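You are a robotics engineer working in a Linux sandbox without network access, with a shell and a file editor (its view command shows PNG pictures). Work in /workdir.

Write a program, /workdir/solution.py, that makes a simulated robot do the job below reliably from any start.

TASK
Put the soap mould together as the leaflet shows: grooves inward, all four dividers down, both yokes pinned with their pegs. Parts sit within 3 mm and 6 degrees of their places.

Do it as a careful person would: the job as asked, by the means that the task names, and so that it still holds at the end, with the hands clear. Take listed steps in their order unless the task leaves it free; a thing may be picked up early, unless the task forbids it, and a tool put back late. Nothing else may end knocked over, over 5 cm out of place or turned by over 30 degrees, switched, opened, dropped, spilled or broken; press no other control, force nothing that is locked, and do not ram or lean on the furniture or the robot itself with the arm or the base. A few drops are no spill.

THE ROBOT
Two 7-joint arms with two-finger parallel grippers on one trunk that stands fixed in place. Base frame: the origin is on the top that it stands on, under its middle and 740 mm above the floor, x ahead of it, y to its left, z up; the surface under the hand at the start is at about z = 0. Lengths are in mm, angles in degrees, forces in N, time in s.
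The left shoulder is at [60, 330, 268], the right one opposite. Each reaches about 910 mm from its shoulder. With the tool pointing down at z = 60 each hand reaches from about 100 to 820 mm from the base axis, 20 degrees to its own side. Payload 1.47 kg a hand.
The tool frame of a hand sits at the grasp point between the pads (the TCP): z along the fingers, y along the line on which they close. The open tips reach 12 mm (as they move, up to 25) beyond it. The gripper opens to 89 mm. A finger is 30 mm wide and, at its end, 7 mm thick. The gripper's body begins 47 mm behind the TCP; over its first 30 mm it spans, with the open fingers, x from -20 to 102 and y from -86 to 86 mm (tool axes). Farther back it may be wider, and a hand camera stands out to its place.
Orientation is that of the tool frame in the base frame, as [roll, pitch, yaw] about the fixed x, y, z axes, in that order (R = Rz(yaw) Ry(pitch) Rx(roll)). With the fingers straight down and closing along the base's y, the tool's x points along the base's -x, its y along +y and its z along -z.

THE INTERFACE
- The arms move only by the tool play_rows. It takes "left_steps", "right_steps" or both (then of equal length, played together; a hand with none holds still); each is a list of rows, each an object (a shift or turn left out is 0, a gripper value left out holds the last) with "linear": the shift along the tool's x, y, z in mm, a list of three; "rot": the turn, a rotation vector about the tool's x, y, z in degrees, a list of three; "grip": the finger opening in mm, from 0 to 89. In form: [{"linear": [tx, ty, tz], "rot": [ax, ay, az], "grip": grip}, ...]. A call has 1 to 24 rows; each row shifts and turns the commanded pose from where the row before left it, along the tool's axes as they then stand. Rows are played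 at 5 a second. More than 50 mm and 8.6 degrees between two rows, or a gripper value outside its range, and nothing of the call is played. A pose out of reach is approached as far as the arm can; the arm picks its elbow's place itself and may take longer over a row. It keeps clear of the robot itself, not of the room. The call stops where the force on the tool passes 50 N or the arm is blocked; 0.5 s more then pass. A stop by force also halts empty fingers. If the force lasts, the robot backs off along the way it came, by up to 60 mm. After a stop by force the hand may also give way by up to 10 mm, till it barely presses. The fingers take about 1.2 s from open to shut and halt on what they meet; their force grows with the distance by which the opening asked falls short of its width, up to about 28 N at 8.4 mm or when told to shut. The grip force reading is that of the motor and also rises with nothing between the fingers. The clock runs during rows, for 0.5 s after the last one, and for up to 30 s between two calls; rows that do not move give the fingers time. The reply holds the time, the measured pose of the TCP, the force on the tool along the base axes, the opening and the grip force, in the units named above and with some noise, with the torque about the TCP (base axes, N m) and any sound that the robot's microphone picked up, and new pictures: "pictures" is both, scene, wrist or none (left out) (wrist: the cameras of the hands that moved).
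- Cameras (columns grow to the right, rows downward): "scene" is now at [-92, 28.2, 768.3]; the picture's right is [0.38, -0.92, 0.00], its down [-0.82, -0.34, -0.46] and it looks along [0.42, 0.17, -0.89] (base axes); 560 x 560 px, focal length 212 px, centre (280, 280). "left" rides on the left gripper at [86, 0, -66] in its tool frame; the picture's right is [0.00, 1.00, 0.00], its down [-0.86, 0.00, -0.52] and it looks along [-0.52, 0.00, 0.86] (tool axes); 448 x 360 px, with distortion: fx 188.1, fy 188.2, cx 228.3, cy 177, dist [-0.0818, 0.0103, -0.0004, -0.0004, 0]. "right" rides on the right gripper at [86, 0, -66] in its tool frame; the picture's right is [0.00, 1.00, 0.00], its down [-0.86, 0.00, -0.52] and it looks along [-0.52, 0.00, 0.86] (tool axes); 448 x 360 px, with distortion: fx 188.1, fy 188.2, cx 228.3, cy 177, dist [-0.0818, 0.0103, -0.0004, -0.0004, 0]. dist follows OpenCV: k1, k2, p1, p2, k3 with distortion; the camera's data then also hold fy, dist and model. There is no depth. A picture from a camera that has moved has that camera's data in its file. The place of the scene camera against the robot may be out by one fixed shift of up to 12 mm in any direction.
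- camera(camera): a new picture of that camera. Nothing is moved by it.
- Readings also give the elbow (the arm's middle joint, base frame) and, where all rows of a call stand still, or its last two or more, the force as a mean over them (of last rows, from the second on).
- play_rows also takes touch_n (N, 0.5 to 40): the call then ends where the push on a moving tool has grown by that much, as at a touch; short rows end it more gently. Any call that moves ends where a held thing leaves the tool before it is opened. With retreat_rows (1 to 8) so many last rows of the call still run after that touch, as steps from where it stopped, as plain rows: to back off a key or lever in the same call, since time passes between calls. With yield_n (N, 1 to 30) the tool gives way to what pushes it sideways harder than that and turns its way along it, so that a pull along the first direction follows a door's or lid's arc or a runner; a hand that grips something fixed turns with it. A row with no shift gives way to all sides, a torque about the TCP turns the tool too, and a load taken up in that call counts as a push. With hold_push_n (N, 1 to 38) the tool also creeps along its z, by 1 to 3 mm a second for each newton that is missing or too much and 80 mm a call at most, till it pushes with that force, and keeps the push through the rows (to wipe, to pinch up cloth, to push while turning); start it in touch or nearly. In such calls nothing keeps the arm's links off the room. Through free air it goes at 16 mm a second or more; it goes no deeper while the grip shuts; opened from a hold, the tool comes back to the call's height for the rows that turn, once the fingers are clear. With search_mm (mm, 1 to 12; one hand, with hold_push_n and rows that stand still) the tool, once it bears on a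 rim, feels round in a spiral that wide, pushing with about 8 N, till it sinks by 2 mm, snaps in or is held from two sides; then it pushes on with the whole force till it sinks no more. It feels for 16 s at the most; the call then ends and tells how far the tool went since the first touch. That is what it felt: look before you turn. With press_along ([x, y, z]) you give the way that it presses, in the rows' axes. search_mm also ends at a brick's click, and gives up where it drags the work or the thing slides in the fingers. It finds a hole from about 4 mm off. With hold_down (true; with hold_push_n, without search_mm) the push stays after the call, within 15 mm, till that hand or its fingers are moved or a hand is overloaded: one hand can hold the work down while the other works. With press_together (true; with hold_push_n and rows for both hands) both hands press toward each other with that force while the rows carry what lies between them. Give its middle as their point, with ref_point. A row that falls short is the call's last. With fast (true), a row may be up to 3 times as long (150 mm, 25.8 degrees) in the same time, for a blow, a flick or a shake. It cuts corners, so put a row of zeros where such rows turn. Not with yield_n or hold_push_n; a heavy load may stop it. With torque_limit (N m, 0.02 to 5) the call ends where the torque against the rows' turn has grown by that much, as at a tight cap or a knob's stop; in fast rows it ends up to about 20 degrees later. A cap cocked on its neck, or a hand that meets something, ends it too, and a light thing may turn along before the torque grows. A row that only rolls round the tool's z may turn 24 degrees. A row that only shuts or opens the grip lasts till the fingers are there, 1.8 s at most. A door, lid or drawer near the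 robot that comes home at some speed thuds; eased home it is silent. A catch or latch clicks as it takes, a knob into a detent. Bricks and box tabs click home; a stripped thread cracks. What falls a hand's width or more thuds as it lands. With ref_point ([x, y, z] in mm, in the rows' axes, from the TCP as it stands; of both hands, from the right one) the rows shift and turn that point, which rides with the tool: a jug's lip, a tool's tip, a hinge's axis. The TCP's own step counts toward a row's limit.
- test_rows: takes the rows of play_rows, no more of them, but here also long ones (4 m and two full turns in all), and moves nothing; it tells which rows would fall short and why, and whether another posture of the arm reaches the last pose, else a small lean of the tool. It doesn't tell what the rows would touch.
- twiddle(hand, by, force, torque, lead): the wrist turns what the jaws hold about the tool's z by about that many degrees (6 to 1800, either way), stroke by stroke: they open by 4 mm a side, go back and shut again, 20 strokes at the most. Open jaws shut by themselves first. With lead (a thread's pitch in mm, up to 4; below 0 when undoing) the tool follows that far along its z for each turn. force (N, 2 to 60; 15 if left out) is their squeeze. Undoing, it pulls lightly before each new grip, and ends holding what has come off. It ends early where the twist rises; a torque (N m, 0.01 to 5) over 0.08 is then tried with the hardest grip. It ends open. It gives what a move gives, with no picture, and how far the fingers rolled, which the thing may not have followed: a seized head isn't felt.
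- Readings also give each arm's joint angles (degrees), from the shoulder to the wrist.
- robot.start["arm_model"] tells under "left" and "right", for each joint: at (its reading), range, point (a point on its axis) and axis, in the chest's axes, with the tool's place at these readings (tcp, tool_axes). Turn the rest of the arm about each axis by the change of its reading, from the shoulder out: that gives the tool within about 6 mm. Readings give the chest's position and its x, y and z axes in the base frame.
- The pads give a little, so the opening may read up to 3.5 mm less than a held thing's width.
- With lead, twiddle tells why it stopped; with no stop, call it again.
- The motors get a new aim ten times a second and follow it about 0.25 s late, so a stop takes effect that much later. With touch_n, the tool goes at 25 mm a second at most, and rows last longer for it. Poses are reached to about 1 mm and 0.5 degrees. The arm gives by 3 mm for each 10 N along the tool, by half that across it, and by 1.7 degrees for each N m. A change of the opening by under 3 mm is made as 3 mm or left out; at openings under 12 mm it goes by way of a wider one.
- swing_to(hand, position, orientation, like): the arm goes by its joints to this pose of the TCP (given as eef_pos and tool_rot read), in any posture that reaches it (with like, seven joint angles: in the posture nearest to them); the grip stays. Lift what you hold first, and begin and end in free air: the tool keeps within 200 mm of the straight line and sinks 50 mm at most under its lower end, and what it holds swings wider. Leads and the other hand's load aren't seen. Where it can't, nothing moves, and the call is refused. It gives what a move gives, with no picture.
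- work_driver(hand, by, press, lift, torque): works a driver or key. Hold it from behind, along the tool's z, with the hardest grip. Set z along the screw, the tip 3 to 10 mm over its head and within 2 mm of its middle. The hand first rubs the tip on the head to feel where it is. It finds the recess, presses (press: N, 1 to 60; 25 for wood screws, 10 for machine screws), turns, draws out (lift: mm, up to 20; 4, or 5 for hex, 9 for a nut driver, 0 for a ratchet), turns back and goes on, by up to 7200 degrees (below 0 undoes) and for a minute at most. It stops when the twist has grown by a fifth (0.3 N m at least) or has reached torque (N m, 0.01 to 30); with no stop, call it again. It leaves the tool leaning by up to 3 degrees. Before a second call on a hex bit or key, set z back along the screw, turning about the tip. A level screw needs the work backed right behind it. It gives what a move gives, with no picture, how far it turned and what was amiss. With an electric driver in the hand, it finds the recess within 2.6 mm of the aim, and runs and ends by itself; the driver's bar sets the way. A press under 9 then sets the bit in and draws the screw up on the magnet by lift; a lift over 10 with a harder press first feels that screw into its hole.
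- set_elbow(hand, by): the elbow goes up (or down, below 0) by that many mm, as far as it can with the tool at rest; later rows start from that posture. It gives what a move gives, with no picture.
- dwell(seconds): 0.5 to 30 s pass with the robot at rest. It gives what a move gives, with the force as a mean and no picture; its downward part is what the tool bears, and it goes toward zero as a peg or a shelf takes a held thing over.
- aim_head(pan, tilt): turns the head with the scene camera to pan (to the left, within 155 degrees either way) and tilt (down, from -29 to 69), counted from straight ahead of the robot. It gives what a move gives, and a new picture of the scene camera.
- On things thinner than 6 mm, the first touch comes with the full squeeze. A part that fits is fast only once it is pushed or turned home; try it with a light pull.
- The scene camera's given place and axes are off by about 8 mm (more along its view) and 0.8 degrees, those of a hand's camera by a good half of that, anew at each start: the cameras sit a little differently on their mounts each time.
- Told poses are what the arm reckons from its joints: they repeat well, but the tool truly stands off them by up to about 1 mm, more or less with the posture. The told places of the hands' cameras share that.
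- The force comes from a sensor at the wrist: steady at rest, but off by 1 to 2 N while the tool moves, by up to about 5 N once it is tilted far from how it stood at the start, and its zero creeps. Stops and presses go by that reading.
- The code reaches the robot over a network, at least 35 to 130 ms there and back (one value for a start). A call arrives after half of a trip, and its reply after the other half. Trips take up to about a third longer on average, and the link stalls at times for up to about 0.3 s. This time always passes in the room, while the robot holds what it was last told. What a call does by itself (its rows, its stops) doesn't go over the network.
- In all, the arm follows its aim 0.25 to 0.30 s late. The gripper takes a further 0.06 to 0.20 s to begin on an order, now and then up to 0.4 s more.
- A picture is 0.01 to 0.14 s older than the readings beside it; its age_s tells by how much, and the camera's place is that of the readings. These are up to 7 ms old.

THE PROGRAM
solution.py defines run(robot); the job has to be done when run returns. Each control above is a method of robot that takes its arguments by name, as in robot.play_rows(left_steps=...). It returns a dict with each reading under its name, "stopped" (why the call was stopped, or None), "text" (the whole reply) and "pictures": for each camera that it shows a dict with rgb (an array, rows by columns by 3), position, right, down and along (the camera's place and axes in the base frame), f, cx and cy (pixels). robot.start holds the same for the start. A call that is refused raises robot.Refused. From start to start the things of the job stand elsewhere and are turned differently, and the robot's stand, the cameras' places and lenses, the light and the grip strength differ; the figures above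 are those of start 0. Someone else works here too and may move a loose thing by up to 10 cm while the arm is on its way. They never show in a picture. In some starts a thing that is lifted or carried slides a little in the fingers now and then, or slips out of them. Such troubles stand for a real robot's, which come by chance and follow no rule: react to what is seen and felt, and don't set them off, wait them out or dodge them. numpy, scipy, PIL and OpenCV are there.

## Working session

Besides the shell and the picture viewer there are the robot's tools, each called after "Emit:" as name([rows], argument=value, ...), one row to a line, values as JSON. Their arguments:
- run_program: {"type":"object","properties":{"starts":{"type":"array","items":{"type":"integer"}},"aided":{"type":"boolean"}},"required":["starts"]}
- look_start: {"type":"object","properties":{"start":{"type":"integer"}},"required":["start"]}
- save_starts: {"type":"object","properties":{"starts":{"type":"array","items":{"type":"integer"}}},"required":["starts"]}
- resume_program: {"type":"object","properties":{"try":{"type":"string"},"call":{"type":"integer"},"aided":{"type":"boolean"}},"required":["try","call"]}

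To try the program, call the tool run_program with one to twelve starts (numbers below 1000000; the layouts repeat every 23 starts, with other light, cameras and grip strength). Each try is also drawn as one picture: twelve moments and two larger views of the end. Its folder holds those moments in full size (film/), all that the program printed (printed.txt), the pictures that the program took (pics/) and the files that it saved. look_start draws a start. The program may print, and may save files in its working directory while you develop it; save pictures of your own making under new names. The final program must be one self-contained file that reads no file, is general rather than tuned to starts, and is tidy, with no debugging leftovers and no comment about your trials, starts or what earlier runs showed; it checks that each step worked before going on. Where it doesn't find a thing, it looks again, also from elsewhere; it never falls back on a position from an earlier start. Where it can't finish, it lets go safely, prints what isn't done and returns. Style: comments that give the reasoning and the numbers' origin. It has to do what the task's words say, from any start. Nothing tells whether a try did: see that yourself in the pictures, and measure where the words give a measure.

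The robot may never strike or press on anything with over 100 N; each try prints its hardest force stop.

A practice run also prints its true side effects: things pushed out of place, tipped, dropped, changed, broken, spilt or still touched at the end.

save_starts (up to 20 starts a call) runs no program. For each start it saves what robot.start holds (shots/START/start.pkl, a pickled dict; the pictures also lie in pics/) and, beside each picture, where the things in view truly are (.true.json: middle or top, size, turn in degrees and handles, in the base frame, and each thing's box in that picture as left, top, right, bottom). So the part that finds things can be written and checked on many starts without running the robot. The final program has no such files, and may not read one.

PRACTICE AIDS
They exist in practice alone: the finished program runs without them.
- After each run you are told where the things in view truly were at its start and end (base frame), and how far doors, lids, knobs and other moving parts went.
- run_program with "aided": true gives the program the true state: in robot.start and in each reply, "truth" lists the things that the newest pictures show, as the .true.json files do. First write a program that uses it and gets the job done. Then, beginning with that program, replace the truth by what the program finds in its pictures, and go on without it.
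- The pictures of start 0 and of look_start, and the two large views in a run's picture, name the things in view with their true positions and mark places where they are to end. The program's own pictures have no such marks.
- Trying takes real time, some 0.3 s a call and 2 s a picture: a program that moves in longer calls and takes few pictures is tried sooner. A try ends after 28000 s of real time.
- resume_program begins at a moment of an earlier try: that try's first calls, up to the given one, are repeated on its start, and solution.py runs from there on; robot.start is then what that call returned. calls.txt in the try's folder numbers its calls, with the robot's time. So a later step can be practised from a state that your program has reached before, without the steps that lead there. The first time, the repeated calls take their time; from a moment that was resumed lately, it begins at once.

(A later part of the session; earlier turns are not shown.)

```bash
cd /workdir; cat src/50_bench.py src/55_grasps.py
```

```text
# ---------------------------------------------------------------- getting about
CARRY_HEIGHT = 215.0    # of the TCP: a held part then clears the finished mould, 110 high, by 25 mm
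SURVEY_HEIGHT = 340.0   # clear of the leaflet, and low enough for a peg to cover several pixels
CLOSE_HEIGHT = 240.0    # for a closer look, with the finger tips still well over the mould
LEEWAY = np.array([40, 35, 0, 35, 15, 25, 60])   # how far a detour may take each joint
HOVER = 70.0            # the TCP over its grasp for a close look: the thing is then mid-picture


def connect(start, end, limits, free):
    """A way between two postures, in straight pieces that are all `free` (two random trees that meet)."""
    if free(start, end):
        return [start, end]
    low = np.maximum(np.minimum(start, end) - LEEWAY, limits[:, 0] + 3)
    high = np.minimum(np.maximum(start, end) + LEEWAY, limits[:, 1] - 3)
    trees = [[start]], [[end]]                  # each node is the way to it from its tree's root
    for turn in range(600):
        goal, tips = CHANCE.uniform(low, high), {}
        for side in (turn % 2, 1 - turn % 2):
            tip = min(trees[side], key=lambda way: norm(way[-1] - goal))
            for joints in np.linspace(tip[-1], goal, int(norm(goal - tip[-1]) / 15) + 2)[1:]:
                if not free(tip[-1], joints):
                    break
                tip = tip + [joints]
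                trees[side].append(tip)
            tips[side], goal = tip, tip[-1]
        if norm(tips[0][-1] - tips[1][-1]) < 1e-6:
            way, rest = [start], tips[0][1:] + tips[1][-2::-1]
            while rest:
                skip = next((k for k in range(len(rest) - 1, 0, -1) if free(way[-1], rest[k])), 0)
                way, rest = way + [rest[skip]], rest[skip + 1:]
            return way
    return None


class Bench:
    """What is known of the table, and safe ways for the arms over it."""

    def __init__(self, robot):
        readings = dict(robot.start)
        self.arms = [Arm(robot, name, readings) for name in ('left', 'right')]
        self.bodies, self.room = [], None
        self.strains = {}                       # those worked out for the plan in hand

    def other(self, arm):
        return self.arms[arm is self.arms[0]]

    @property
    def resting(self):
        """All the bodies that are not in a hand."""
        return [b for b in self.bodies if not b.held]

    def gaps(self, arm, joints, opening, load=None, without=None, berths=None):
        """How near a posture comes to the table, furniture, other arm, walls, posts, own arm and each thing.

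        The other arm counts as standing in the best of the given berths, or else as it stands.
        """
        hand, points, radii = self.bulk(arm, joints, opening, load)
        other = self.other(arm)

        def post(xy, radius, height):
            return np.maximum(norm(points[:, :2] - xy) - radius, points[:, 2] - height) - radii

        # The posts' radii hold the margin that the robot itself keeps from them. An arm's upper part
        # stands on its own post, so only hand and wrist count against that.
        gaps = [hand[:, 2], self.room.distance(points) - radii,
                np.max([self.gap_to(other, berth, points, radii) for berth in berths or [other.joints]]),
                self.room.walls - points[:, :2] - radii[:, None], post((0, 0), 40, 800),
                post(other.shoulder[:2], 70, 300), post(arm.shoulder[:2], 70, 300)[:len(hand) + 3],
                cdist(hand, points[-8:]) - radii[-8:]]
        gaps += [box_distance(apply(inv(b.world()), hand), b.shape.hull) for b in self.resting if b is not without]
        return np.array([g.min() for g in gaps])

    @staticmethod
    def bulk(arm, joints, opening, load=None):
        """Points on the hand and its load; then these and the limbs together, as balls."""
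        tool = arm.chain(joints)[0]
        hand = apply(tool, hand_skin(round(opening)))
        if load:
            hand = np.r_[hand, apply(tool @ load.in_hand, skin(load.shape.bounds))]
        centres, radii = arm.limbs(joints)
        return hand, np.r_[hand, centres], np.r_[np.zeros(len(hand)), radii]

    @staticmethod
    def gap_to(arm, joints, points, radii):
        """From balls to an arm in a posture, with the 15 mm more that the robot keeps from its housing."""
        centres, sizes = arm.limbs(joints)
        sizes[-2:] += 15
        load = apply(arm.load.in_hand, skin(arm.load.shape.bounds, 40)) if arm.load else np.zeros((0, 3))
        hand = apply(arm.chain(joints)[0], [(0, 0, -20), (20, 0, -100), *load])
        centres, sizes = np.r_[centres, hand], np.r_[sizes, 90, 90, np.full(len(load), 20)]
        return (cdist(points, centres) - sizes - radii[:, None]).min()

    def over(self, arm, T, berths, like=None):
        """The posture for a pose lifted to the carrying height; None if there is none.

        The hand is drawn in if it is then out of reach, or away if it is too near the other arm.
        """
        other = self.other(arm)
        inward, away = arm.shoulder[:2] - T[:2, 3], T[:2, 3] - other.shoulder[:2]
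        steps = [inward * share for share in (0, 0.04, 0.08, 0.12, 0.16)] + [away / norm(away) * d for d in (25, 50, 80)]
        best = -np.inf, None
        for step in steps:
            joints = arm.posture(shift(*step, max(0, CARRY_HEIGHT - T[2, 3])) @ T, like)
            if joints is not None:
                gap = max(self.gap_to(other, berth, *self.bulk(arm, joints, 40)[1:]) for berth in berths)
                if gap > 8:
                    return joints
                best = max(best, (gap, joints), key=lambda b: b[0])
        return best[1]

    def strain(self, arm, T, opening, without=None, rise=HOVER):
        """How awkward it is to come down to a pose; infinite where the hand can't."""
        key = arm, opening, without, rise, (np.round(T, 2) + 0.0).tobytes()
        if key in self.strains:
            return self.strains[key]
        self.strains[key], berths = np.inf, self.other(arm).berths
        total = sum(8 * np.exp(-norm(offset(T, grudge)) / 25) for grudge in arm.grudges)
        for z in (0, rise, None):
            joints = self.over(arm, T, berths) if z is None else arm.posture(shift(z=z) @ T)
            if joints is None:
                return np.inf
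            table, furniture, *others = self.gaps(arm, joints, opening, None, without, berths)
            # The furniture's outline is drawn generously, so the hand may overlap it a little.
            if furniture < -45 or min(table, *others) < 0 or arm.leeway(joints)[6] < 6:
                return np.inf
            # Last come a nearly straight arm, and one that reaches across close by the mast and the other shoulder.
            if z is not None:
                total += (np.exp(-furniture / 20) + np.exp(-np.array([table, *others]) / 12).sum()
                          + np.exp(-arm.leeway(joints) / 8).sum() + np.exp((40 - joints[3]) / 15)
                          + 3 * ramp(joints[0], 68, 76))
        self.strains[key] = total
        return total

    def route(self, arm, goal, berth):
        """Postures from over the hand to over a goal, with the other arm in that berth; None if there is no way."""
        start, end = self.over(arm, arm.aim, [berth], arm.joints), self.over(arm, goal, [berth])
        if end is None:
            return None
        start = arm.joints if start is None else start
        gaps = lambda joints: self.gaps(arm, joints, arm.opening, arm.load, berths=[berth])
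        # The way passes over all that may stand on the table, but need be no freer than its ends are.
        need = np.minimum(np.minimum(gaps(start), gaps(end)) - 2, [100] + [25] * (len(gaps(end)) - 1))
        between = lambda a, b: np.linspace(a, b, int(np.abs(b - a).max() / 5) + 2)[1:]
        return connect(start, end, arm.limits, lambda a, b: all((gaps(q) >= need).all() for q in between(a, b)))

    def travel(self, arm, goal, later=()):
        """Take the hand to a pose in free air, with the other arm out of its way there and at later poses."""
        other = self.other(arm)
        postures = [arm.posture(T) for T in (goal, *later)] + [self.over(arm, goal, other.berths)]
        bulks = [self.bulk(arm, joints, arm.opening)[1:] for joints in postures if joints is not None]
        there = lambda berth: np.abs(other.joints - berth).max() < 5
        room = lambda berth: min(70, *(self.gap_to(other, berth, *bulk) for bulk in bulks))
        for berth in sorted(other.berths, key=lambda b: -room(b) - 25 * there(b))[:4] if bulks else ():
            way = room(berth) > -10 and self.route(arm, goal, berth)
            aside = way and not there(berth) and self.route(other, other.chain(berth)[0], arm.joints)
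            if aside:
                other.go(aside)
            if way and (aside or there(berth)):
                return arm.go(way, goal)
        log('NOWAY', arm.name, arm.joints, other.joints, postures[0], np.array([room(b) for b in other.berths if bulks]))  #DBG
        raise Trouble(f'the {arm.name} arm has no free way')

    def space(self, xy, without):
        """From points on the table to its edge, the posts, or the nearest thing on it."""
        gaps = [self.room.space_at(xy), np.minimum(xy - self.room.low, self.room.high - xy).min(1), norm(xy) - 80]
        gaps += [norm(xy - arm.shoulder[:2]) - 120 for arm in self.arms]
        gaps += [box_distance(apply(inv(b.world()), at_height(xy, 5)), b.shape.hull)
                 for b in self.resting if b is not without and b.parent is None]
        return np.min(gaps, 0)

    def choose_berths(self):
        """An arm waits upright or leaning away, best as far round to its own side as the wall allows."""
        for arm in self.arms:
            arm.berths = []
            for radius, height, count in ((430, 400, 3), (570, 340, 2)):
                found = []
                for azimuth in arm.side * np.arange(80, -21, -10):
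                    at = apply(spin(z=azimuth), (radius, 0, 0)) + (*arm.shoulder[:2], height)
                    joints = arm.posture(upright(at, azimuth + 180))
                    _, points, radii = self.bulk(arm, joints, 89)
                    if (self.room.walls - points[:, :2] - radii[:, None]).min() > 30:
                        found.append(joints)
                arm.berths += found[::3][:count]

    def look_at(self, xy, earlier=(), height=SURVEY_HEIGHT):
        """A picture of a spot on the table, from a side other than those of the earlier views."""
        options = []
        for arm, heading, back in itertools.product(self.arms, range(0, 360, 30), (0.25, 0.6)):
            ahead = apply(spin(z=heading), (1, 0, 0))
            T = upright(np.r_[xy, height] - ahead * back * height, heading)
            joints = arm.posture(T)
            if not arm.load and joints is not None and self.gaps(arm, joints, 89, berths=self.other(arm).berths[:1]).min() > 25:
                eye = (T @ HAND_CAMERA)[:3, 3]
                seen = sum(np.exp(-norm(eye - v.eye[:3, 3]) / 150) for v in earlier)
                options.append((seen + back + np.exp(-arm.leeway(joints)[6] / 20), arm, T))
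        for _, arm, T in sorted(options, key=lambda o: o[0])[:5]:
            with contextlib.suppress(Trouble):
                self.travel(arm, T)
                if arm.opening < 85:
                    arm.grip(89)
                return [arm.look()]
        return []

    def first_views(self):
        """Four pictures with each hand, from poses that are safe wherever the wall is."""
        views = []
        for arm in self.arms:
            arm.lift(SURVEY_HEIGHT - arm.aim[2, 3], grip=89)
        spots = ((440, 380, 180), (440, 110, 180), (330, 140, 90), (340, 330, -90))
        postures = {arm: [arm.posture(upright((x, arm.side * y, SURVEY_HEIGHT), arm.side * heading))
                          for x, y, heading in spots] for arm in self.arms}
        for arm in self.arms:
            arm.swing(postures[arm][0])
        for arm in self.arms:
            own = [arm.look()]
            for joints in postures[arm][1:]:
                arm.swing(joints)
                own.append(arm.look())
            first_calibration(own)
            views += own
        return views

    def find(self, body, views, guesses=(), near=None):
        """Find a body in the views, first near a spot if one is given; take more views till it shows."""
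        table = [(x, y) for y in np.linspace(self.room.low[1] + 200, self.room.high[1] - 200, 4) for x in (150, 380)]
        for attempt in range(8):
            local = near is not None and attempt < 3
            chart = Chart(views, self.room, near, 200 + body.shape.size[0] / 3) if local else Chart(views, self.room)
            slanting = len(body.shape.rests) > 1 and (local or attempt > 1)
            match = search(chart, body, self.resting, guesses, body.shape.rests, slanting) if views else 0.0
            turn_hole_up(views, body)
            log('find', body.shape.name, float(match), body.T[:3, 3], yaw_of(body.T), body.T[2, :3], len(views))  #DBG
            if match > (SURE if local and attempt == 0 else MATCH):
                body.lost = False
                return True
            # A poor match is often the right thing half hidden, so that gets a closer look first.
            if match > MATCH / 3 and attempt % 2 == 0:
                guesses, spots, height = [*guesses, body.T], [body.middle[:2]] * 2, CLOSE_HEIGHT
            elif local:
                spots, height = near + corners(box(90, 90, 0))[::2, :2], CLOSE_HEIGHT
            else:
                spots, height = table, SURVEY_HEIGHT
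            for xy in spots:
                views += self.look_at(xy, views, height)
        return False


# ---------------------------------------------------------------- ways to hold a part
# For each kind of part: the width that the fingers take, how far down its top they reach,
# how far from its middle they may do so, and how far above its seat it first meets the mould.
WIDTH = {SIDE: 16, END: 18, DIVIDER: 5, YOKE: 20, PEG: 18}
REACH = {SIDE: 26, END: 24, DIVIDER: 24, YOKE: 12.5, PEG: 17}
OFF_CENTRE = {SIDE: (0, -39, 39, -78, 78), END: (0, -22, 22), DIVIDER: (0,), YOKE: (0, -33, 33), PEG: (0,)}
ENTRY = {SIDE: BASE_TOP - POCKET_FLOOR, END: RIM - BASE_TOP, DIVIDER: RIM - BASE_TOP, YOKE: YOKE_LEGS, PEG: PEG_SHANK}
# The blocks by which a part can be picked up however it lies, and the axes across which.
# Pads touch a round piece only along its middle.
HANDLES = {SIDE: [(SIDE.bounds, (1, 2))], END: [(END.bounds, (0, 1, 2))],
           DIVIDER: [(DIVIDER.hull[0], (0, 1)), (box(15, 2.5, (0, 76)), (2,))],
           YOKE: [(box(50, 10, (YOKE_LEGS, 30)), (1, 2))],
           PEG: [(box(2, 9, (PEG_SHANK, 46)), (1,)), (box(2, 3.3, (0, 20)), (1,))]}


class Grasp(collections.namedtuple('Grasp', 'cost T width seats')):
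    """The tool's pose in a part's frame; it `seats` the part if the fingers can stay on all the way in."""

    @property
    def opening(self):
        return min(89, round(self.width) + 18)


def twins(shape):
    """The turns that leave a part looking the same."""
    if shape is SIDE:
        return [np.eye(4), shift(z=SIDE.size[2]) @ spin(y=180)]
    return [spin(z=a) for a in range(0, 360, 15 if shape is PEG else 180)]


@functools.cache
def seating_grasps(shape):
    """Ways to take a part from its top, across its thickness.

    Beside an arm's foot the hand has no room over the part's middle: it may then take it nearer
    an end, and lean in the part's plane.
    """
    found = []
    for twin, heading, lean, along in itertools.product(
            twins(shape), (0, 180) if shape is SIDE else (0,), (0, -15, 15, -30, 30), OFF_CENTRE[shape]):
        # The finger's lowest corner goes equally deep at any lean, and nearer the middle as it leans.
        corner = np.copysign(15, lean)
        T = (twin @ pose((along, 0, shape.size[2] - REACH[shape]), (0, 0, heading)) @ shift(-corner * (1 - abs(lean) / 45))
             @ spin(y=180 - lean) @ shift(-corner, 0, -tip_reach(WIDTH[shape])))
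        camera = apply(T, (104, 0, -47))
        if box_distance(camera[None], shape.hull)[0] > 10:
            found.append(Grasp((lean / 12) ** 2 + (12 * along / shape.size[0]) ** 2 / 2, T, WIDTH[shape], True))
    return sorted(found, key=lambda g: g.cost)


def lifting_grasps(part, others):
    """Ways to pick a part up however it lies, with the fingers as deep as the things round it allow."""
    shape, world, found = part.shape, part.world(), []
    near = [(inv(b.world()), b.shape.boxes if b is part else b.shape.hull) for b in others
            if norm(b.middle - part.middle) < (norm(b.shape.size) + norm(shape.size)) / 2 + 30]
    turns = [world]
    if shape is PEG:
        level = world @ spin(z=np.degrees(np.arctan2(world[2, 1], world[2, 0])))
        turns = [level @ spin(z=a) for a in range(0, 180, 30 if abs(world[2, 2]) > 0.9 else 180)]
    for T, (block, axis) in itertools.product(turns, [(b, k) for b, axes in HANDLES[shape] for k in axes]):
        if abs(T[2, axis]) > 0.6:
            continue
        middle, width = frame(apply(T, block.mean(0)), T[:3, axis], (0, 0, 1)), np.ptp(block[:, axis])
        half, _, top = apply(inv(middle) @ T, corners(block)).max(0)
        opening = Grasp(0, None, width, False).opening
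        # What the finger tips sweep as they shut, and the rest of the hand.
        swept = [skin(box(15, (s * (width / 2 + 1.5), s * (opening / 2 + 7)), tip_reach(width) - np.array([25, 0])), 5)
                 for s in (1, -1)]
        hand = np.concatenate([*swept, hand_skin(opening)])
        depths = np.arange(8, -0.4 * top, -0.5)[:25]
        for heading, lean, along in itertools.product(
                (0, 180), range(-45, 46, 15), {max(0, half - 15) * k for k in (0, -0.5, 0.5, -1, 1)}):
            tools = [middle @ pose((along, 0, -depth), (0, 0, heading)) @ spin(y=180 - lean) @ shift(z=-tip_reach(width))
                     for depth in depths]
            for depth, tool in zip(depths, tools):
                points = apply(tool, hand)
                if points[:, 2].min() > 1 and all(box_distance(apply(back, points), b).min() > 1 for back, b in near):
                    cost = 3 + (lean / 20) ** 2 + (8 * along / norm(shape.size)) ** 2 + (8 - depth) / 4
                    found.append(Grasp(cost, inv(world) @ tool, width, False))
                    break
    return sorted(found, key=lambda g: g.cost)


def hands_apart(giver, taker):
    """How near two hands on one part come to each other, as the one comes and the other goes."""
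    gaps = []
    for a, b in ((giver, taker), (taker, giver)):
        points = np.concatenate([hand_skin(a.opening) - (0, 0, back) for back in (0, 20, 45, 70)])
        gaps += [box_distance(apply(inv(b.T) @ a.T, points), hand_boxes(opening)).min() for opening in (b.width, b.opening)]
    return min(gaps)


def meetings(giver, taker, side):
    """Poses of a part in mid-air before the trunk, at which two hands on it come from their own sides."""
    tips, wrists = (np.array([apply(g.T, (0, 0, -back)) for g in (giver, taker)]) for back in (0, WRIST[1]))
    between = frame(tips.mean(0), side * (wrists[0] - wrists[1]), (wrists - tips).mean(0) + 5 * giver.T[:3, 0])
    for tilt, at in itertools.product((2, -25, 25, -50, 50, -85, 85, 175),
                                      ((330, 0, 280), (330, 100, 280), (330, -100, 280), (400, 0, 330))):
        yield pose(at, (0, tilt, 0)) @ inv(between)


def way_in(shape, end, face):
    """A part's way into the mould, as poses about its seat, with one lower corner leading.

    A pocket has less play than the arm has scatter. So a side's corner dips in well clear of the
    walls and is drawn against the long one and then the short one, which nudges the loose base into
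    line. Block and divider enter one groove and lean on that side a little till the other end is in.
    """
    # The corner's way in from the end wall, in from the long wall and down from the rim; pitch; roll.
    if shape is SIDE:
        stages = [(3, 1.2, -3, 3, 7), (3, 1.2, 2.5, 3, 7), (3, -1.1, 2.7, 3, 7), (3, -0.4, 7, 3, 0),
                  (-2, -0.2, 7, 3, 0), (-1.9, -0.2, 7.5, 1, 0), (-1.7, -0.2, 7.5, 0, 0)]
    elif shape in (END, DIVIDER):
        stages = [(2, 0, -4, 6, 0), (2, 0, 4, 6, 0), (-2, 0, 4.5, 6, 0), (-2, 0, 6, 0, 0), (0, 0, 9, 0, 0)]
    else:
        stages = [(0, 0, -4, 0, 0), (0, 0, 6, 0, 0)]
    corner = shape.bounds[1] * (end, face, 0)
    return [pose(corner + (-end * x, -face * y, ENTRY[shape] - depth)) @ spin(y=end * pitch)
            @ spin(x=-face * roll) @ shift(*-corner) for x, y, depth, pitch, roll in stages]


def apart(shape, A, B):
    """How far a part's ends lie apart between two poses of it."""
    points = corners(shape.bounds)
    return norm(apply(A, points) - apply(B, points)).max()
```

```bash
cd /workdir; cat src/60_job.py
```

```text
# ---------------------------------------------------------------- handling the parts
SAGGING = (0.15, 0.3, 4, 0.3, 0.1, 0.3)         # if a held part gives way at all, it mostly just sinks
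JUST_SEEN = (0.6, 0.6, 0.1, 0.03, 0.03, 0.2)    # the arm's slack between two pictures
HELD_OUT = (4, 4, 4, 0.5, 0.5, 0.5)             # a part in the other hand
# The play that each kind of part has at its place on the base.
IN_MOULD = {SIDE: (0.4, 0.4, 0.1, 0.3, 0.05, 0.15), END: (0.6, 0.8, 0.2, 0.2, 0.5, 0.8),
            DIVIDER: (0.6, 0.8, 0.2, 0.2, 0.5, 0.8), YOKE: (1, 0.6, 0.2, 0.2, 0.3, 0.8),
            PEG: (1, 1, 0.3, 1, 1, 0.1)}
# The leaflet's steps, each with its places on the base.
STEPS = {SIDE: [pose((0, POCKET_Y, POCKET_FLOOR)), pose((0, -POCKET_Y, POCKET_FLOOR), (0, 0, 180))],
         END: [pose((x, 0, BASE_TOP), (0, 0, 90)) for x in END_X],
         DIVIDER: [pose((x, 0, BASE_TOP), (0, 0, 90)) for x in DIVIDER_X],
         YOKE: [pose((x, 0, RIM - YOKE_LEGS), (0, 0, 90)) for x in END_X],
         PEG: [pose((x, 0, RIM - YOKE_LEGS), (0, 0, 90)) for x in END_X]}


class Handling(Bench):
    """The things that can be done with a part. Each checks its own outcome, and raises Trouble if that is bad."""

    def __init__(self, robot):
        super().__init__(robot)
        self.base = Body(BASE, shift(-999), ON_TABLE)
        self.just_found = None

    def loose(self, shape):
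        return [b for b in self.bodies if b.shape is shape and b.root is not self.base]

    def mounted(self, shape):
        return [b for b in self.bodies if b.shape is shape and b.root is self.base]

    def vacant(self, shape):
        return [p for p in STEPS.get(shape, ()) if all(norm(b.T[:2, 3] - p[:2, 3]) > 15 for b in self.mounted(shape))]

    def seat(self, shape, place):
        """A place on the base, corrected for where the parts under it truly sit."""
        if shape is SIDE:
            return place
        top = lambda body, x=0: apply(body.T, (x, 0, body.shape.size[2]))[:2]
        hole = lambda kind: min(map(top, self.mounted(kind)), key=lambda xy: norm(xy - place[:2, 3]))
        a, b = (top(side, place[0, 3] * np.sign(side.T[0, 0])) for side in self.mounted(SIDE))
        middle, skew = (a + b) / 2, np.degrees(np.arctan((a[0] - b[0]) / (b[1] - a[1])))
        if shape is YOKE:
            middle[0], skew = hole(END)[0], 0
        elif shape is PEG:
            middle, skew = (hole(END) + hole(YOKE)) / 2, 0
        return pose((*middle, place[2, 3]), (0, 0, 90 + skew))

    def check(self, arm, body):
        """Fit a body anew in a picture from where the hand is, and make sure that it has not been moved."""
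        view, was = arm.look(), body.T
        chart = Chart([view], self.room, body.middle[:2], 130 + body.shape.size[0] / 2)
        match = search(chart, body, self.resting, [was], [spin(z=-yaw_of(was)) @ shift(*-was[:2, 3]) @ was])
        if body.shape is PEG:
            # It looks the same at any turn, so it keeps the one that the plan was made for.
            body.put(body.T @ spin(z=yaw_of(inv(body.T) @ was)), ON_TABLE)
        log('check', body.shape.name, match, offset(body.T, was))  #DBG
        # Just where it was seen before, a weaker match will do.
        if match < (MATCH if apart(body.shape, body.T, was) > 5 else 0.33):
            body.put(was, ON_TABLE)
            body.lost = True
            raise Trouble(f'the {body.shape.name} does not show where it was')
        if apart(body.shape, body.T, was) > 14 or turn_hole_up([view], body):
            raise Trouble(f'the {body.shape.name} does not stand as it did')
        fit([view], family(body, self.resting), self.resting, (2, 2))
        log('  ', keep(view, trace(view, family(body, self.resting), self.resting, 2)))  #DBG
        return view

    def shut_on(self, arm, part, grasp, goal):
        """Shut the fingers. Returns whether they hold something of the right width."""
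        arm.grip(0)
        log('grip', arm.opening, arm.force, offset(arm.pose, goal))  #DBG
        if not -3.6 < arm.opening - grasp.width < 2:
            arm.grip(grasp.opening)
            return False
        # The pads draw the part into their plane; within that it stays as the hand found it.
        x, _, z, _, pitch, _ = offset(inv(arm.pose) @ goal, np.eye(4))
        in_hand = pose((x, 0, z), (0, pitch, 0)) @ inv(grasp.T)
        # A side is the same either way up; its top is what faces the hand.
        part.put(np.eye(4), SAGGING, min((in_hand @ twin for twin in twins(part.shape)), key=lambda T: round(T[2, 2], 3)))
        arm.load, arm.grasp, arm.misses = part, grasp, 0
        return True

    def take(self, arm, part, grasp, later):
        self.travel(arm, above(part.world() @ grasp.T, HOVER), [part.world() @ grasp.T, *later])
        arm.grip(grasp.opening)
        goal = self.check(arm, part.root).as_told(part.world() @ grasp.T)
        arm.move(above(goal, HOVER - 25))
        if grasp.seats:
            stopped = arm.move(goal, 5, touch_n=5)
        else:
            # A part that lies flat leaves the tips little to spare, so they feel for what it lies on,
            # and then rise by as much as they will come forward in shutting.
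            forward = tip_reach(grasp.width) - tip_reach(grasp.opening)
            stopped = arm.move(above(goal, 6), 5, touch_n=4)
            if not stopped:
                touched = arm.move(above(goal, -forward - 3), 1, touch_n=3)
                log('feel', touched and touched[:20], offset(arm.pose, goal), forward)  #DBG
                arm.move(above(arm.aim, forward + 0.4) if touched else above(goal, -1))
                stopped = arm.pose[2, 3] > goal[2, 3] + 3.5
        if stopped or not self.shut_on(arm, part, grasp, goal):
            log('take', part.shape.name, stopped, offset(arm.pose, goal))  #DBG
            arm.move(above(arm.aim, HOVER), 15)
            part.root.lost = True
            raise Trouble(f'the fingers did not get hold of the {part.shape.name}')
        # Slowly at first: a divider has to come out of its slot without taking the holder along.
        stopped = arm.lift(24, 4) or arm.lift(HOVER - 24, 15)
        if stopped:
            self.let_go(arm).lost = True
            raise Trouble(f'lifting the {part.shape.name} was stopped: {stopped}')

    def let_go(self, arm):
        part = arm.unload()
        arm.grip(min(89, arm.grasp.width + 12))
        arm.move(above(arm.aim, 50), 10)
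        return part

    def put_down(self, arm, T):
        """Set the held part on the table, to take it anew."""
        part = arm.load
        goal = T @ inv(part.in_hand)
        self.travel(arm, shift(z=HOVER) @ goal, [goal])
        # It may have sunk in the fingers, so the table is felt for.
        arm.move(shift(z=12) @ goal, 5, touch_n=5) or arm.move(shift(z=-8) @ goal, 1, touch_n=4)
        log('put', offset(arm.pose, goal), arm.force)  #DBG
        if arm.pose[2, 3] > goal[2, 3] + 18:
            arm.lift(HOVER, 15)
            raise Trouble(f'something is in the way of the {part.shape.name}')
        self.let_go(arm).put(T, ON_TABLE)

    def hand_over(self, giver, grasp, T):
        """Hold the part out at T, and have the other hand take it by its top."""
        part, taker = giver.load, self.other(giver)
        self.travel(giver, T @ inv(part.in_hand))
        shown = Body(part.shape, giver.pose @ part.in_hand, HELD_OUT)
        ready = shown.T @ grasp.T @ shift(z=-2 * HOVER)
        way = self.route(taker, ready, giver.joints)
        if not way:
            raise Trouble(f'the {taker.name} arm has no free way to the other hand')
        taker.go(way, ready)
        taker.grip(grasp.opening)
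        stopped = taker.move(shown.T @ grasp.T @ shift(z=-HOVER), 5, touch_n=5)
        view = taker.look()
        scenery = [shown, Body(Shape('hand', None, hand_boxes(giver.opening)), giver.pose, HELD_OUT)]
        match = track([view], shown, [shown], scenery, [shown.T, sweep([view], shown, [shown], scenery)])
        log('over', match, offset(shown.T, shown.expected), stopped, keep(view, trace(view, [shown], scenery, 2)))  #DBG
        goal = view.as_told(shown.T @ grasp.T)
        if turn_hole_up([view], shown):
            part.put(np.eye(4), SAGGING, inv(giver.pose) @ shown.T)
            stopped = 'its hole is at the other side'
        stopped = stopped or (match < 0.3 and 'it does not show as it should')
        stopped = stopped or taker.move(goal @ shift(z=-50), 10) or taker.move(goal, 4, touch_n=5)
        if stopped or not self.shut_on(taker, part, grasp, goal):
            giver.misses += 1
            taker.move(ready, 10)
            raise Trouble(f'the {part.shape.name} was not handed over: {stopped or "the fingers missed it"}')
        giver.load = None
        giver.grip(giver.grasp.opening)
        giver.back(40, 5) or giver.back(100, 20)
        log('  handed', taker.force, taker.opening)  #DBG

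    def sight(self, arm, sigma):
        """Fit both the held part and the mould in one picture, so that the camera's errors cancel."""
        part, view, base = arm.load, arm.look(), self.base
        mould, scenery = family(base, self.resting), self.resting + [part]
        # A part can sink in the fingers but not rise; taken from the other hand, it may be 2 mm off either way.
        starts = [part.T] + [shift(z=-sunk) for sunk in range(0, 13, 2)]
        match = track([view], part, [part], scenery, starts, lambda T: T[2, 3] < 2.5)
        log('  regard', match, offset(part.T, part.expected))  #DBG
        base.put(base.T, sigma)
        match = track([view], base, mould, scenery, [base.T] + [sweep([view], base, mould, scenery)] * (sigma is ON_TABLE))
        log('  base', match, offset(base.T, base.expected)[[0, 1, 5]])  #DBG
        # The mould shows well in the first, higher look; less will do if it has just been seen from all sides.
        if sigma is ON_TABLE and match < (MATCH if self.just_found is base else SURE):
            base.put(base.expected, ON_TABLE)
            base.lost = True
            raise Trouble('the mould does not show where it was')
        fit([view], mould + [part], scenery, (2, 2))
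        log('  ', keep(view, trace(view, mould + [part], scenery, 2)))  #DBG
        return view

    def insert(self, arm, place, twin):
        part = arm.load
        shape, entry = part.shape, ENTRY[part.shape]

        def over(height, T=np.eye(4)):
            return shift(z=height) @ self.base.T @ self.seat(shape, place) @ T @ twin @ inv(part.in_hand)

        # From higher up the whole base shows, which a side held right over it hides.
        self.travel(arm, over(100), [over(0)])
        view = self.sight(arm, ON_TABLE)
        stopped = arm.move(view.as_told(over(entry + 12)), 5, touch_n=8)
        if not stopped:
            view = self.sight(arm, JUST_SEEN)
            # The end nearer the fingers leads, or the other after a miss; the part leans to where the hand has room.
            along, ways = (twin @ inv(part.in_hand))[0, 3], []
            for end, face in itertools.product((1, -1), repeat=2):
                way = [view.as_told(over(0, T)) for T in way_in(shape, end, face)]
                cost = 100 * (end * along < -10) + ((end * twin[0, 0] > 0) == arm.misses)
                ways.append((cost + min(50, self.strain(arm, way[1], arm.grasp.width, rise=5)), way))
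            stopped = self.feel_in(arm, min(ways, key=lambda w: w[0])[1], view.as_told(over(0))[2, 3])
        if stopped:
            arm.misses += 1
            arm.lift(max(5, over(entry + 15)[2, 3] - arm.aim[2, 3]), 3)
            raise Trouble(f'the {shape.name} did not go down')
        self.let_go(arm).put(self.seat(shape, place), IN_MOULD[shape], self.base)
        self.inspect([arm.look()], [part])

    @staticmethod
    def feel_in(arm, way, seated):
        """Take a part along its way in and down to the tool height `seated`. Returns whether it got stuck."""
        shape = arm.load.shape
        height = lambda: arm.pose[2, 3] - seated
        down = lambda to: shift(z=seated + to - arm.aim[2, 3]) @ arm.aim
        arm.move(way[0], 3)
        for k, T in enumerate(way[1:]):
            stopped = arm.move(T, 1, turn=1, touch_n=10 if shape is SIDE else 5)
            if stopped: log('  in', k, arm.force, offset(arm.pose, T))  #DBG
            # Leaning on a wall is part of the way in, but being held up by 2.5 mm is a corner on the rim.
            if stopped and arm.pose[2, 3] > T[2, 3] + 2.5:
                return True
        stopped = ENTRY[shape] > 20 and arm.move(down(4), 3, touch_n=8)
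        stopped or arm.move(down(-4), 1, touch_n=5)
        log('  down', stopped and stopped[:20], arm.force, height())  #DBG
        if 2.5 < height() < ENTRY[shape] - 6:
            arm.move(down(-4), 1, touch_n=14)
            log('  push', arm.force, height())  #DBG
        # What stands a little high even then has sunk in the fingers; the picture afterwards tells.
        return height() > min(ENTRY[shape] / 3, 10)

    def inspect(self, views, parts):
        """Fit the mould in the views, and give up for lost each of these parts that does not show in its place."""
        base, mould = self.base, family(self.base, self.resting)
        base.put(base.T, ON_TABLE)
        track(views, base, mould, self.resting, [base.T, sweep(views, base, mould, self.resting)])
        traces = fit(views, mould, self.resting, (3, 2, 2))
        log('  ', keep(views[0], [e for e in traces if e.view is views[0]]))  #DBG
        base.lost = agreement(traces) < MATCH
        for part in () if base.lost else parts:
            match = agreement([e for e in traces if e.body is part], unseen=0.5)
            log('  placed', part.shape.name, match, part.T[:3, 3], offset(part.T, part.expected)[3:])  #DBG
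            if match < 0.4:
                part.put(part.world(), ON_TABLE)
                part.lost = True
```

```bash
cd /workdir; cat src/65_plan.py src/70_debug.py
```

```text
# ---------------------------------------------------------------- the job
# What to do next: its cost with all that has to follow, the arm, the tool pose that it turns on, and the deed.
Step = collections.namedtuple('Step', 'cost arm goal do')
NO_STEP = Step(np.inf, None, None, None)
# What the detours cost, in units of strain: standing a part up anew, passing it to the other hand,
# and merely laying it where there is more room.
STAND, PASS, LAY = 20, 30, 60


def cheaper(*steps):
    return min(steps, key=lambda step: step.cost)


class Job(Handling):
    def survey(self):
        """Find the table's extent and every part, and calibrate the hand cameras on them."""
        views = self.first_views()
        self.room = Room(views)
        self.choose_berths()
        for arm in self.arms:
            # Look out toward the table's end on this side, and back from near the arm's foot.
            end = self.room.high[1] if arm.side > 0 else self.room.low[1]
            for xy in ((330, arm.side * 170), (250, arm.side * max(abs(end) - 220, 380))):
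                views += self.look_at(xy, views)
        self.room = Room(views)
        holder = Body(HOLDER, shift(-999), ON_TABLE)
        dividers = [Body(DIVIDER, pose((x, 0, HOLDER_FLOOR), (0, 0, 90)), IN_HOLDER, holder) for x in HOLDER_X]
        # The big things come first: they calibrate the cameras, and hide look-alikes of the small ones.
        for things in ([self.base, holder], [Body(s, shift(-999), ON_TABLE) for s in (SIDE, SIDE, YOKE, YOKE)],
                       [Body(s, shift(-999), ON_TABLE) for s in (END, END, PEG, PEG)]):
            for body in things:
                self.bodies += family(body, dividers)
                if not self.find(body, views):
                    raise Trouble(f'the {body.shape.name} is not to be found')
            fit(views, self.bodies, reaches=(3, 2, 2), calibrate=True)
        self.room = Room(views, self.bodies)
        self.choose_berths()
        log('room', self.room.low, self.room.high, [a.camera.error for a in self.arms])  #DBG

    def recover(self, body):
        """Look for a lost thing from all sides."""
        shape, near, views = body.shape, body.middle[:2], []
        for _ in range(4):
            views += self.look_at(near, views, CLOSE_HEIGHT)
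        # A part may also be in its place, or stuck at any height in it.
        places = [p for p in self.vacant(shape) if norm((self.base.T @ p)[:2, 3] - near) < 30]
        guesses = [body.T] + [shift(z=z) @ self.base.T @ p for p in places for z in np.arange(0, ENTRY[shape], 3)]
        if not self.find(body, views, guesses, near):
            raise Trouble(f'the {shape.name} is not to be found')
        self.just_found = body
        for place, twin in itertools.product(places, twins(shape)):
            if body.parent is None and apart(shape, self.base.T @ place @ twin, body.T) < 3.5:
                body.put(place, IN_MOULD[shape], self.base)

    def insertion(self, arm, shape, grasp):
        best = NO_STEP
        for place, twin in itertools.product(self.vacant(shape), twins(shape)) if grasp.seats else ():
            goal = self.base.T @ place @ twin @ grasp.T
            if goal[2, 2] < 0:
                cost = self.strain(arm, goal, grasp.opening, rise=ENTRY[shape] + 30)
                best = cheaper(best, Step(cost, arm, goal, functools.partial(self.insert, arm, place, twin)))
        return best

    def passing(self, giver, part, held):
        """The best way to hand a part to the other arm, which then has to be able to put it in."""
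        taker, best, options = self.other(giver), NO_STEP, []
        for grasp in seating_grasps(part.shape):
            cost = grasp.cost + self.insertion(taker, part.shape, grasp).cost if grasp.cost < 10 else np.inf
            gap = hands_apart(held, grasp) if cost < np.inf else 0
            if gap > 5:
                options.append((cost + 15 * np.exp(-gap / 8), grasp))
        for first, grasp in sorted(options, key=lambda o: o[0])[:4]:
            for T in meetings(held, grasp, giver.side):
                bulk = apply(T, skin(part.shape.bounds))
                if best.cost < first + 2 or self.room.distance(bulk).min() < 10 or bulk[:, 2].min() < 135:
                    continue
                cost = first + self.strain(giver, T @ held.T, held.opening, part, 0) / 2
                for back in (0, 2 * HOVER):
                    if cost < best.cost:
                        cost += self.strain(taker, T @ grasp.T @ shift(z=-back), grasp.opening, part, 0) / 4
                if cost < best.cost:
                    (a, r), (b, s) = (arm.limbs(arm.posture(T @ g.T)) for arm, g in ((giver, held), (taker, grasp)))
                    if (cdist(a, b) - r[:, None] - s).min() > 30:
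                        best = Step(cost, giver, T @ held.T, functools.partial(self.hand_over, giver, grasp, T))
        return best

    def setting(self, arm, part, held, rests, then):
        """The best place to set a part down in one of these rests; `then` gives the cost of going on from there."""
        options, best = [], NO_STEP
        spots = lattice((170, -440), (460, 441), 40).reshape(-1, 2)
        for rest, yaw in itertools.product(rests, range(0, 360, 30)):
            T = spin(z=yaw) @ rest
            T = shift(*-apply(T, part.shape.bounds.mean(0))[:2]) @ T
            # The hand has to come from above, leaning by 50 degrees at most.
            if (T @ held.T)[2, 2] < -0.64:
                outline = np.unique(np.round(apply(T, skin(part.shape.bounds, 35))[:, :2]), axis=0)
                space = self.space((spots[:, None] + outline).reshape(-1, 2), part).reshape(len(spots), -1).min(1)
                cost = 15 * np.exp(-space / 25) + ((norm(spots - arm.shoulder[:2]) - 380) / 130) ** 2 + np.abs(spots[:, 1]) / 150
                options += [(c, shift(*xy) @ T) for c, xy, s in zip(cost, spots, space) if s > 15]
        for cost, T in sorted(options, key=lambda o: o[0])[:120]:
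            if cost + 3 < best.cost:
                cost += self.strain(arm, T @ held.T, held.opening, part)
            if cost + 3 < best.cost:
                best = cheaper(best, Step(cost + then(T), arm, T @ held.T, functools.partial(self.put_down, arm, T)))
        return best

    def onward(self, arm, part, held, limit):
        """The best thing to do with a part that is held like this; detours dearer than the limit are left out."""
        shape = part.shape

        def taken_anew(T):
            return min((g.cost + self.strain(a, T @ g.T, g.opening, part) + self.insertion(a, shape, g).cost
                        for g in [g for g in seating_grasps(shape) if (T @ g.T)[2, 2] < 0][:6] for a in self.arms))

        standing = [twin for twin in twins(shape) if shape is SIDE] or [np.eye(4)]
        lying = [rest @ twin for rest in shape.rests for twin in standing]
        # A divider or a peg would hardly stay up by itself.
        detours = ((STAND + 25 * (shape in (DIVIDER, PEG)), lambda: self.setting(arm, part, held, standing, taken_anew)),
                   (PASS + 20 * arm.misses * (arm.load is part), lambda: self.passing(arm, part, held)),
                   (LAY, lambda: self.setting(arm, part, held, lying, lambda T: 0)))
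        best = self.insertion(arm, shape, held)
        for price, detour in sorted(detours, key=lambda d: d[0]):
            if price + 3 < min(limit, best.cost):
                step = detour()
                best = cheaper(best, step._replace(cost=step.cost + price))
        return best

    def pick(self, parts, grasps, limit):
        """The best choice of part, arm and grasp, counting all that has to follow."""
        best = NO_STEP._replace(cost=limit)
        options = [(grasp, part, arm) for part in parts for grasp in grasps(part) for arm in self.arms]
        for grasp, part, arm in sorted(options, key=lambda o: o[0].cost):
            goal, cost = part.world() @ grasp.T, grasp.cost
            if cost < best.cost and goal[2, 2] < -0.6 and abs(goal[2, 1]) < 0.6:
                cost += self.strain(arm, goal, grasp.opening, part)
                then = self.onward(arm, part, grasp, best.cost - cost) if cost < best.cost else NO_STEP
                best = cheaper(best, Step(cost + then.cost, arm, goal, functools.partial(self.take, arm, part, grasp, [then.goal])))
        return best

    def plan(self, shape):
        self.strains.clear()
        for arm in self.arms:
            if arm.load:
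                # After two misses the part is not held as reckoned, and is better taken anew.
                held = arm.grasp._replace(T=inv(arm.load.in_hand), seats=arm.grasp.seats and arm.misses < 2)
                return self.onward(arm, arm.load, held, np.inf)
        parts = self.loose(shape)
        # A part that has fallen may lie on the others, so it goes first.
        fallen = [part for part in parts if abs(part.world()[2, 2]) < 0.95]
        seating = lambda part: seating_grasps(shape)
        any_way = lambda part: seating(part) + lifting_grasps(part, self.resting)
        for group, grasps, limit in ((fallen, any_way, LAY), (parts, seating, STAND), (parts, any_way, np.inf)):
            step = self.pick(group, grasps, limit)
            if step.do:
                break
        return step

    def assemble(self):
        """Go on, one deed at a time, from however things stand. With no mishap it takes 25 of them."""
        for _ in range(90):
            save(self)  #DBG
            lost = [b for b in self.bodies if b.lost]
            due = [shape for shape in STEPS if self.vacant(shape)]
            if lost:
                self.recover(lost[0])
            elif due:
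                clock = time.time()  #DBG
                step = self.plan(due[0])
                log('plan', due[0].name, float(step.cost), step.do and (step.arm.name, step.do.func.__name__, step.goal[:3, 3], step.goal[:3, 2], yaw_of(step.goal)), '%.0fs' % (time.time() - clock))  #DBG
                if not step.do:
                    raise Trouble(f'no arm can get at the {due[0].name}')
                try:
                    step.do()
                except Trouble as trouble:
                    print(f'Trying again: {trouble}.')
                    log('TROUBLE', trouble)  #DBG
                    step.arm.grudges.append(step.goal)
                self.just_found = None
            else:
                views = []
                for x in END_X:
                    views += self.look_at(apply(self.base.T, (x / 2, 0, 0))[:2], views, CLOSE_HEIGHT)
                # The yokes hide the end blocks, but could not be pinned without them.
                self.inspect(views, [b for shape in STEPS if shape is not END for b in self.mounted(shape)])
                if not any(b.lost for b in self.bodies):
                    return
        raise Trouble('too many tries have failed')

    def give_up(self):
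        """Put down what is held, where there is room or else right where it is, and take the hands away."""
        self.strains.clear()
        for arm in self.arms:
            with contextlib.suppress(Trouble):
                if arm.load:
                    held = arm.grasp._replace(T=inv(arm.load.in_hand))
                    rests = [rest @ twin for rest in arm.load.shape.rests for twin in twins(arm.load.shape)[:2]]
                    step = self.setting(arm, arm.load, held, rests, lambda T: 0)
                    step.do and step.do()
            with contextlib.suppress(Trouble):
                if arm.load:
                    arm.lift(-arm.aim[2, 3], 5, touch_n=4)
                    self.let_go(arm)
            arm.lift(max(0, CARRY_HEIGHT - arm.aim[2, 3]))


def run(robot):
    job = Job(robot)
    try:
        restore(job) or (  #DBG
        job.survey()
        )  #DBG
        job.assemble()
        print('The mould is put together.')
    except (Trouble, robot.Refused) as trouble:
        log('GIVE UP', trouble)  #DBG
        job.give_up()
        missing = [f'{len(job.vacant(shape))} x {shape.name}' for shape in STEPS if job.vacant(shape)]
        print(f'Not finished: {trouble}. Not in place: {", ".join(missing) or "nothing that could be seen"}.')
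    finally:  #DBG
        dump()  #DBG


import pickle, time  #DBG
np.set_printoptions(precision=2, suppress=True, linewidth=200)  #DBG
KEPT = []  #DBG
def log(*a):  #DBG
    open('log.txt', 'a').write(' '.join('%.2f' % x if isinstance(x, float) else str(x) for x in a) + '\n')  #DBG
def keep(view, traces):  #DBG
    im = cv2.resize((255 * (view.rgb / 255.) ** .7).astype(np.uint8), None, fx=2, fy=2, interpolation=cv2.INTER_CUBIC)  #DBG
    for e in traces:  #DBG
        r, q = e.residual()  #DBG
        for p, sp, rr, w in zip(view.pixels(q), e.span, r, e.weight):  #DBG
            c = (0, 200, 255) if w < .1 else (0, 255, 0) if abs(rr) < .7 else (255, 0, 0)  #DBG
            a, b = (((p + k * sp + .5) * 2 - .5) * 16 for k in (-.12, .12))  #DBG
            cv2.line(im, tuple(a.astype(int).tolist()), tuple(b.astype(int).tolist()), c, 1, cv2.LINE_AA, 4)  #DBG
    KEPT.append(0)  #DBG
    cv2.imwrite('k%03d.jpg' % len(KEPT), im[:, :, ::-1]); return 'k%03d' % len(KEPT)  #DBG
LOOKS = []  #DBG
_look = Arm.look  #DBG
def look(self):  #DBG
    r = self.robot.camera(camera=self.name); p = r['pictures'][self.name]  #DBG
    LOOKS.append((p, self.name, self.opening, self.camera.error.copy(), self.camera.table_hue.copy(), r.get('truth'), self.readings['time']))  #DBG
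    return View(p, self.camera, self.name, self.opening)  #DBG
Arm.look = look  #DBG
def dump():  #DBG
    pickle.dump(LOOKS, open('looks.pkl', 'wb'))  #DBG
RESUME = None  #DBG
def _ids(job):  #DBG
    d = {k: v for k, v in globals().items() if isinstance(v, (Shape, type))}  #DBG
    d.update(robot=job.arms[0].robot, ON_TABLE=ON_TABLE)  #DBG
    return d  #DBG
def save(job):  #DBG
    ids = {id(v): k for k, v in _ids(job).items()}  #DBG
    t = job.arms[0].readings['time']  #DBG
    for k in ('pictures', 'truth'): job.arms[0].readings.pop(k, None)  #DBG
    with open('s%06.1f.pkl' % t, 'wb') as f:  #DBG
        p = pickle.Pickler(f); p.persistent_id = lambda o: ids.get(id(o)); p.dump(job.__dict__)  #DBG
    log('@%.1f' % t)  #DBG
def restore(job):  #DBG
    if not RESUME: return False  #DBG
    start = dict(job.arms[0].readings)  #DBG
    p = pickle.Unpickler(open(RESUME, 'rb')); p.persistent_load = _ids(job).get; job.__dict__.update(p.load())  #DBG
    job.arms[0].readings.update(start)  #DBG
    return True  #DBG
```

```bash
cd /workdir; sed -n 318,365p src/30_fit.py; sed -n 1,55p src/35_find.py
```

```text
def sweep(views, body, shown, scenery, reach=14):
    """Try a grid of poses in the body's three loosest ways; returns the one at which most edges match.

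    The fine fit only finds the nearest edge, which may be the wrong one of several side by side.
    """
    traces = [e for view in views for e in trace(view, shown, scenery, reach)]
    if not traces:
        return body.T
    ways, J, say = leverage(traces, body)
    peaks = np.concatenate([ramp(e.peaks, 0.08, 0.4) for e in traces])
    peaks = np.pad(cv2.dilate(peaks, np.ones((1, 3), np.uint8)), ((0, 0), (1, 1)))
    peaks = cv2.GaussianBlur(peaks, (5, 1), 0.8)
    rows = np.searchsorted(np.cumsum(say), (np.arange(400) + 0.5) / 400 * say.sum())
    # About one pixel from step to step, out to one and a half sigma.
    spans = 1.5 * body.sigma[ways]
    counts = np.clip(spans * np.percentile(np.abs(J[rows]), 90, axis=0), 1, 12).astype(int)
    steps = np.array(list(itertools.product(*(np.linspace(-s, s, 2 * n + 1) for s, n in zip(spans, counts)))))
    columns = np.clip(np.rint(2 * steps @ J[rows].T + (peaks.shape[1] - 1) / 2), 0, peaks.shape[1] - 1)
    score = peaks[rows, columns.astype(int)].mean(1)
    step = np.zeros(6)
    step[ways] = steps[np.argmax(score - 0.03 * norm(steps / spans))]
    return moved(body.T, step)


def hits(e):
    """From 0 to 1 for each point: whether the picture has an edge right there."""
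    return ramp(e.strength, 0.08, 0.25) * ramp(np.abs(e.residual()[0]), 1.0, 0.5)


def agreement(traces, unseen=0.0):
    """The share of the edges' length along which the pictures do have an edge; `unseen` if none shows."""
    weights = [e.apart * np.minimum(e.length, 6) for e in traces]
    return (sum(w @ hits(e) for w, e in zip(weights, traces)) + 10 * unseen) / (sum(w.sum() for w in weights) + 10)


def track(views, body, shown, scenery, starts, allowed=lambda T: True):
    """Fit a body from several starts; a later one has to match clearly better than an earlier one.

    Returns how well the edges that place the body match, from 0 to 1.
    """
    best = -1.0, body.T
    for body.T in starts:
        traces = fit(views, shown, scenery, (3, 2), only=body)
        match = leverage(traces, body)[2] @ np.concatenate([hits(e) for e in traces]) if traces else 0.0
        if match > best[0] + 0.04 and allowed(body.T):
            best = match, body.T
    match, body.T = best
    return match


# ---------------------------------------------------------------- finding things
MATCH, SURE = 0.42, 0.62                        # true things match by 0.5 to 0.9, look-alikes by under 0.35
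CHANCE = np.random.default_rng(0)
ON_TABLE = (8, 8, 0.1, 0.03, 0.03, 8)           # a thing that rests there can only slide and turn
FALLEN = (3, 3, 2.5, 2.5, 2.5, 3)               # one that leans on something is free in all ways
IN_HOLDER = (0.5, 0.5, 0.1, 0.7, 0.1, 0.5)
CELL = 3.0                                      # mm; a little more than a survey picture's pixel


def first_calibration(views):
    """Place a camera roughly by its own open fingers, and learn the table's hue in it."""
    camera = views[0].camera
    grey = cv2.GaussianBlur(np.mean([v.rgb for v in views], (0, 3)), (0, 0), 1.0)
    half, tip, t = views[0].opening / 2, tip_reach(views[0].opening), np.linspace(0.15, 0.85, 6)[:, None]
    # The finger's edges that stand against the background, each with the way into the finger.
    rims = [((15, half + 1, tip), (15, half + 7, tip), (-1, 0, -1)),
            ((15, half, tip), (-15, half, tip), (0, 1, -1)),
            ((-15, half, tip), (-15, half, tip - 30), (1, 1, 0)),
            ((15, half + 7, tip), (15, half + 7, tip - 15), (-1, -1, 0))]
    pairs = np.array([[(a + t * np.subtract(b, a) + k * np.array(inward)) * (1, s, 1)
                       for a, b, inward in rims for s in (1, -1)] for k in (0.8, -0.8)])
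    q = apply(inv(HAND_CAMERA), pairs.reshape(2, -1, 3))
    across = np.arange(-14, 14.1)
    shifts = np.array(list(itertools.product(across, across, 2 * across)))
    inner, outer = (sample(np.log(grey + 5), views[0].pixels(side - shifts[:, None])) for side in q)
    # The true fingers are a little rounder than these rims, which the constant makes up for.
    camera.error[:3] = shifts[np.minimum(outer - inner, 0.6).mean(1).argmax()] + (0.3, 0.8, -2.8)
    # Between the arms and before the leaflet, most of what shows is bare table.
    spots = np.array(list(itertools.product(range(130, 480, 10), range(-370, 500, 10), [0])))
    camera.table_hue = np.median(np.concatenate(
        [sample(v.hue, uv[ok]) for v in views for uv, ok in [v.shows(spots)]]), 0)


def lattice(low, high, cell):
    return np.stack(np.meshgrid(*(np.arange(a, b, cell) for a, b in zip(low, high)), indexing='ij'), -1)


def at_height(xy, height):
    return np.concatenate([xy, np.full_like(xy[..., :1], height)], -1)


class Room:
    """The table's extent, and where on it stand big things that are no part of the kit."""
    LOW, HIGH, CELL = np.array([-200.0, -1200.0]), np.array([1000.0, 1400.0]), 6.0

    def __init__(self, views, known=()):
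        xy = lattice(self.LOW, self.HIGH, self.CELL)
        points = at_height(xy, 0)
        bare = np.zeros(xy.shape[:2], bool)
        for view in views:
            uv, ok = view.shows(points)
            wood = cv2.erode(cv2.medianBlur(view.colours['table'], 5), np.ones((3, 3), np.uint8))
            bare |= ok & (sample(wood, uv) > 0.5) & (norm(points - view.eye[:3, 3]) < 800)
```

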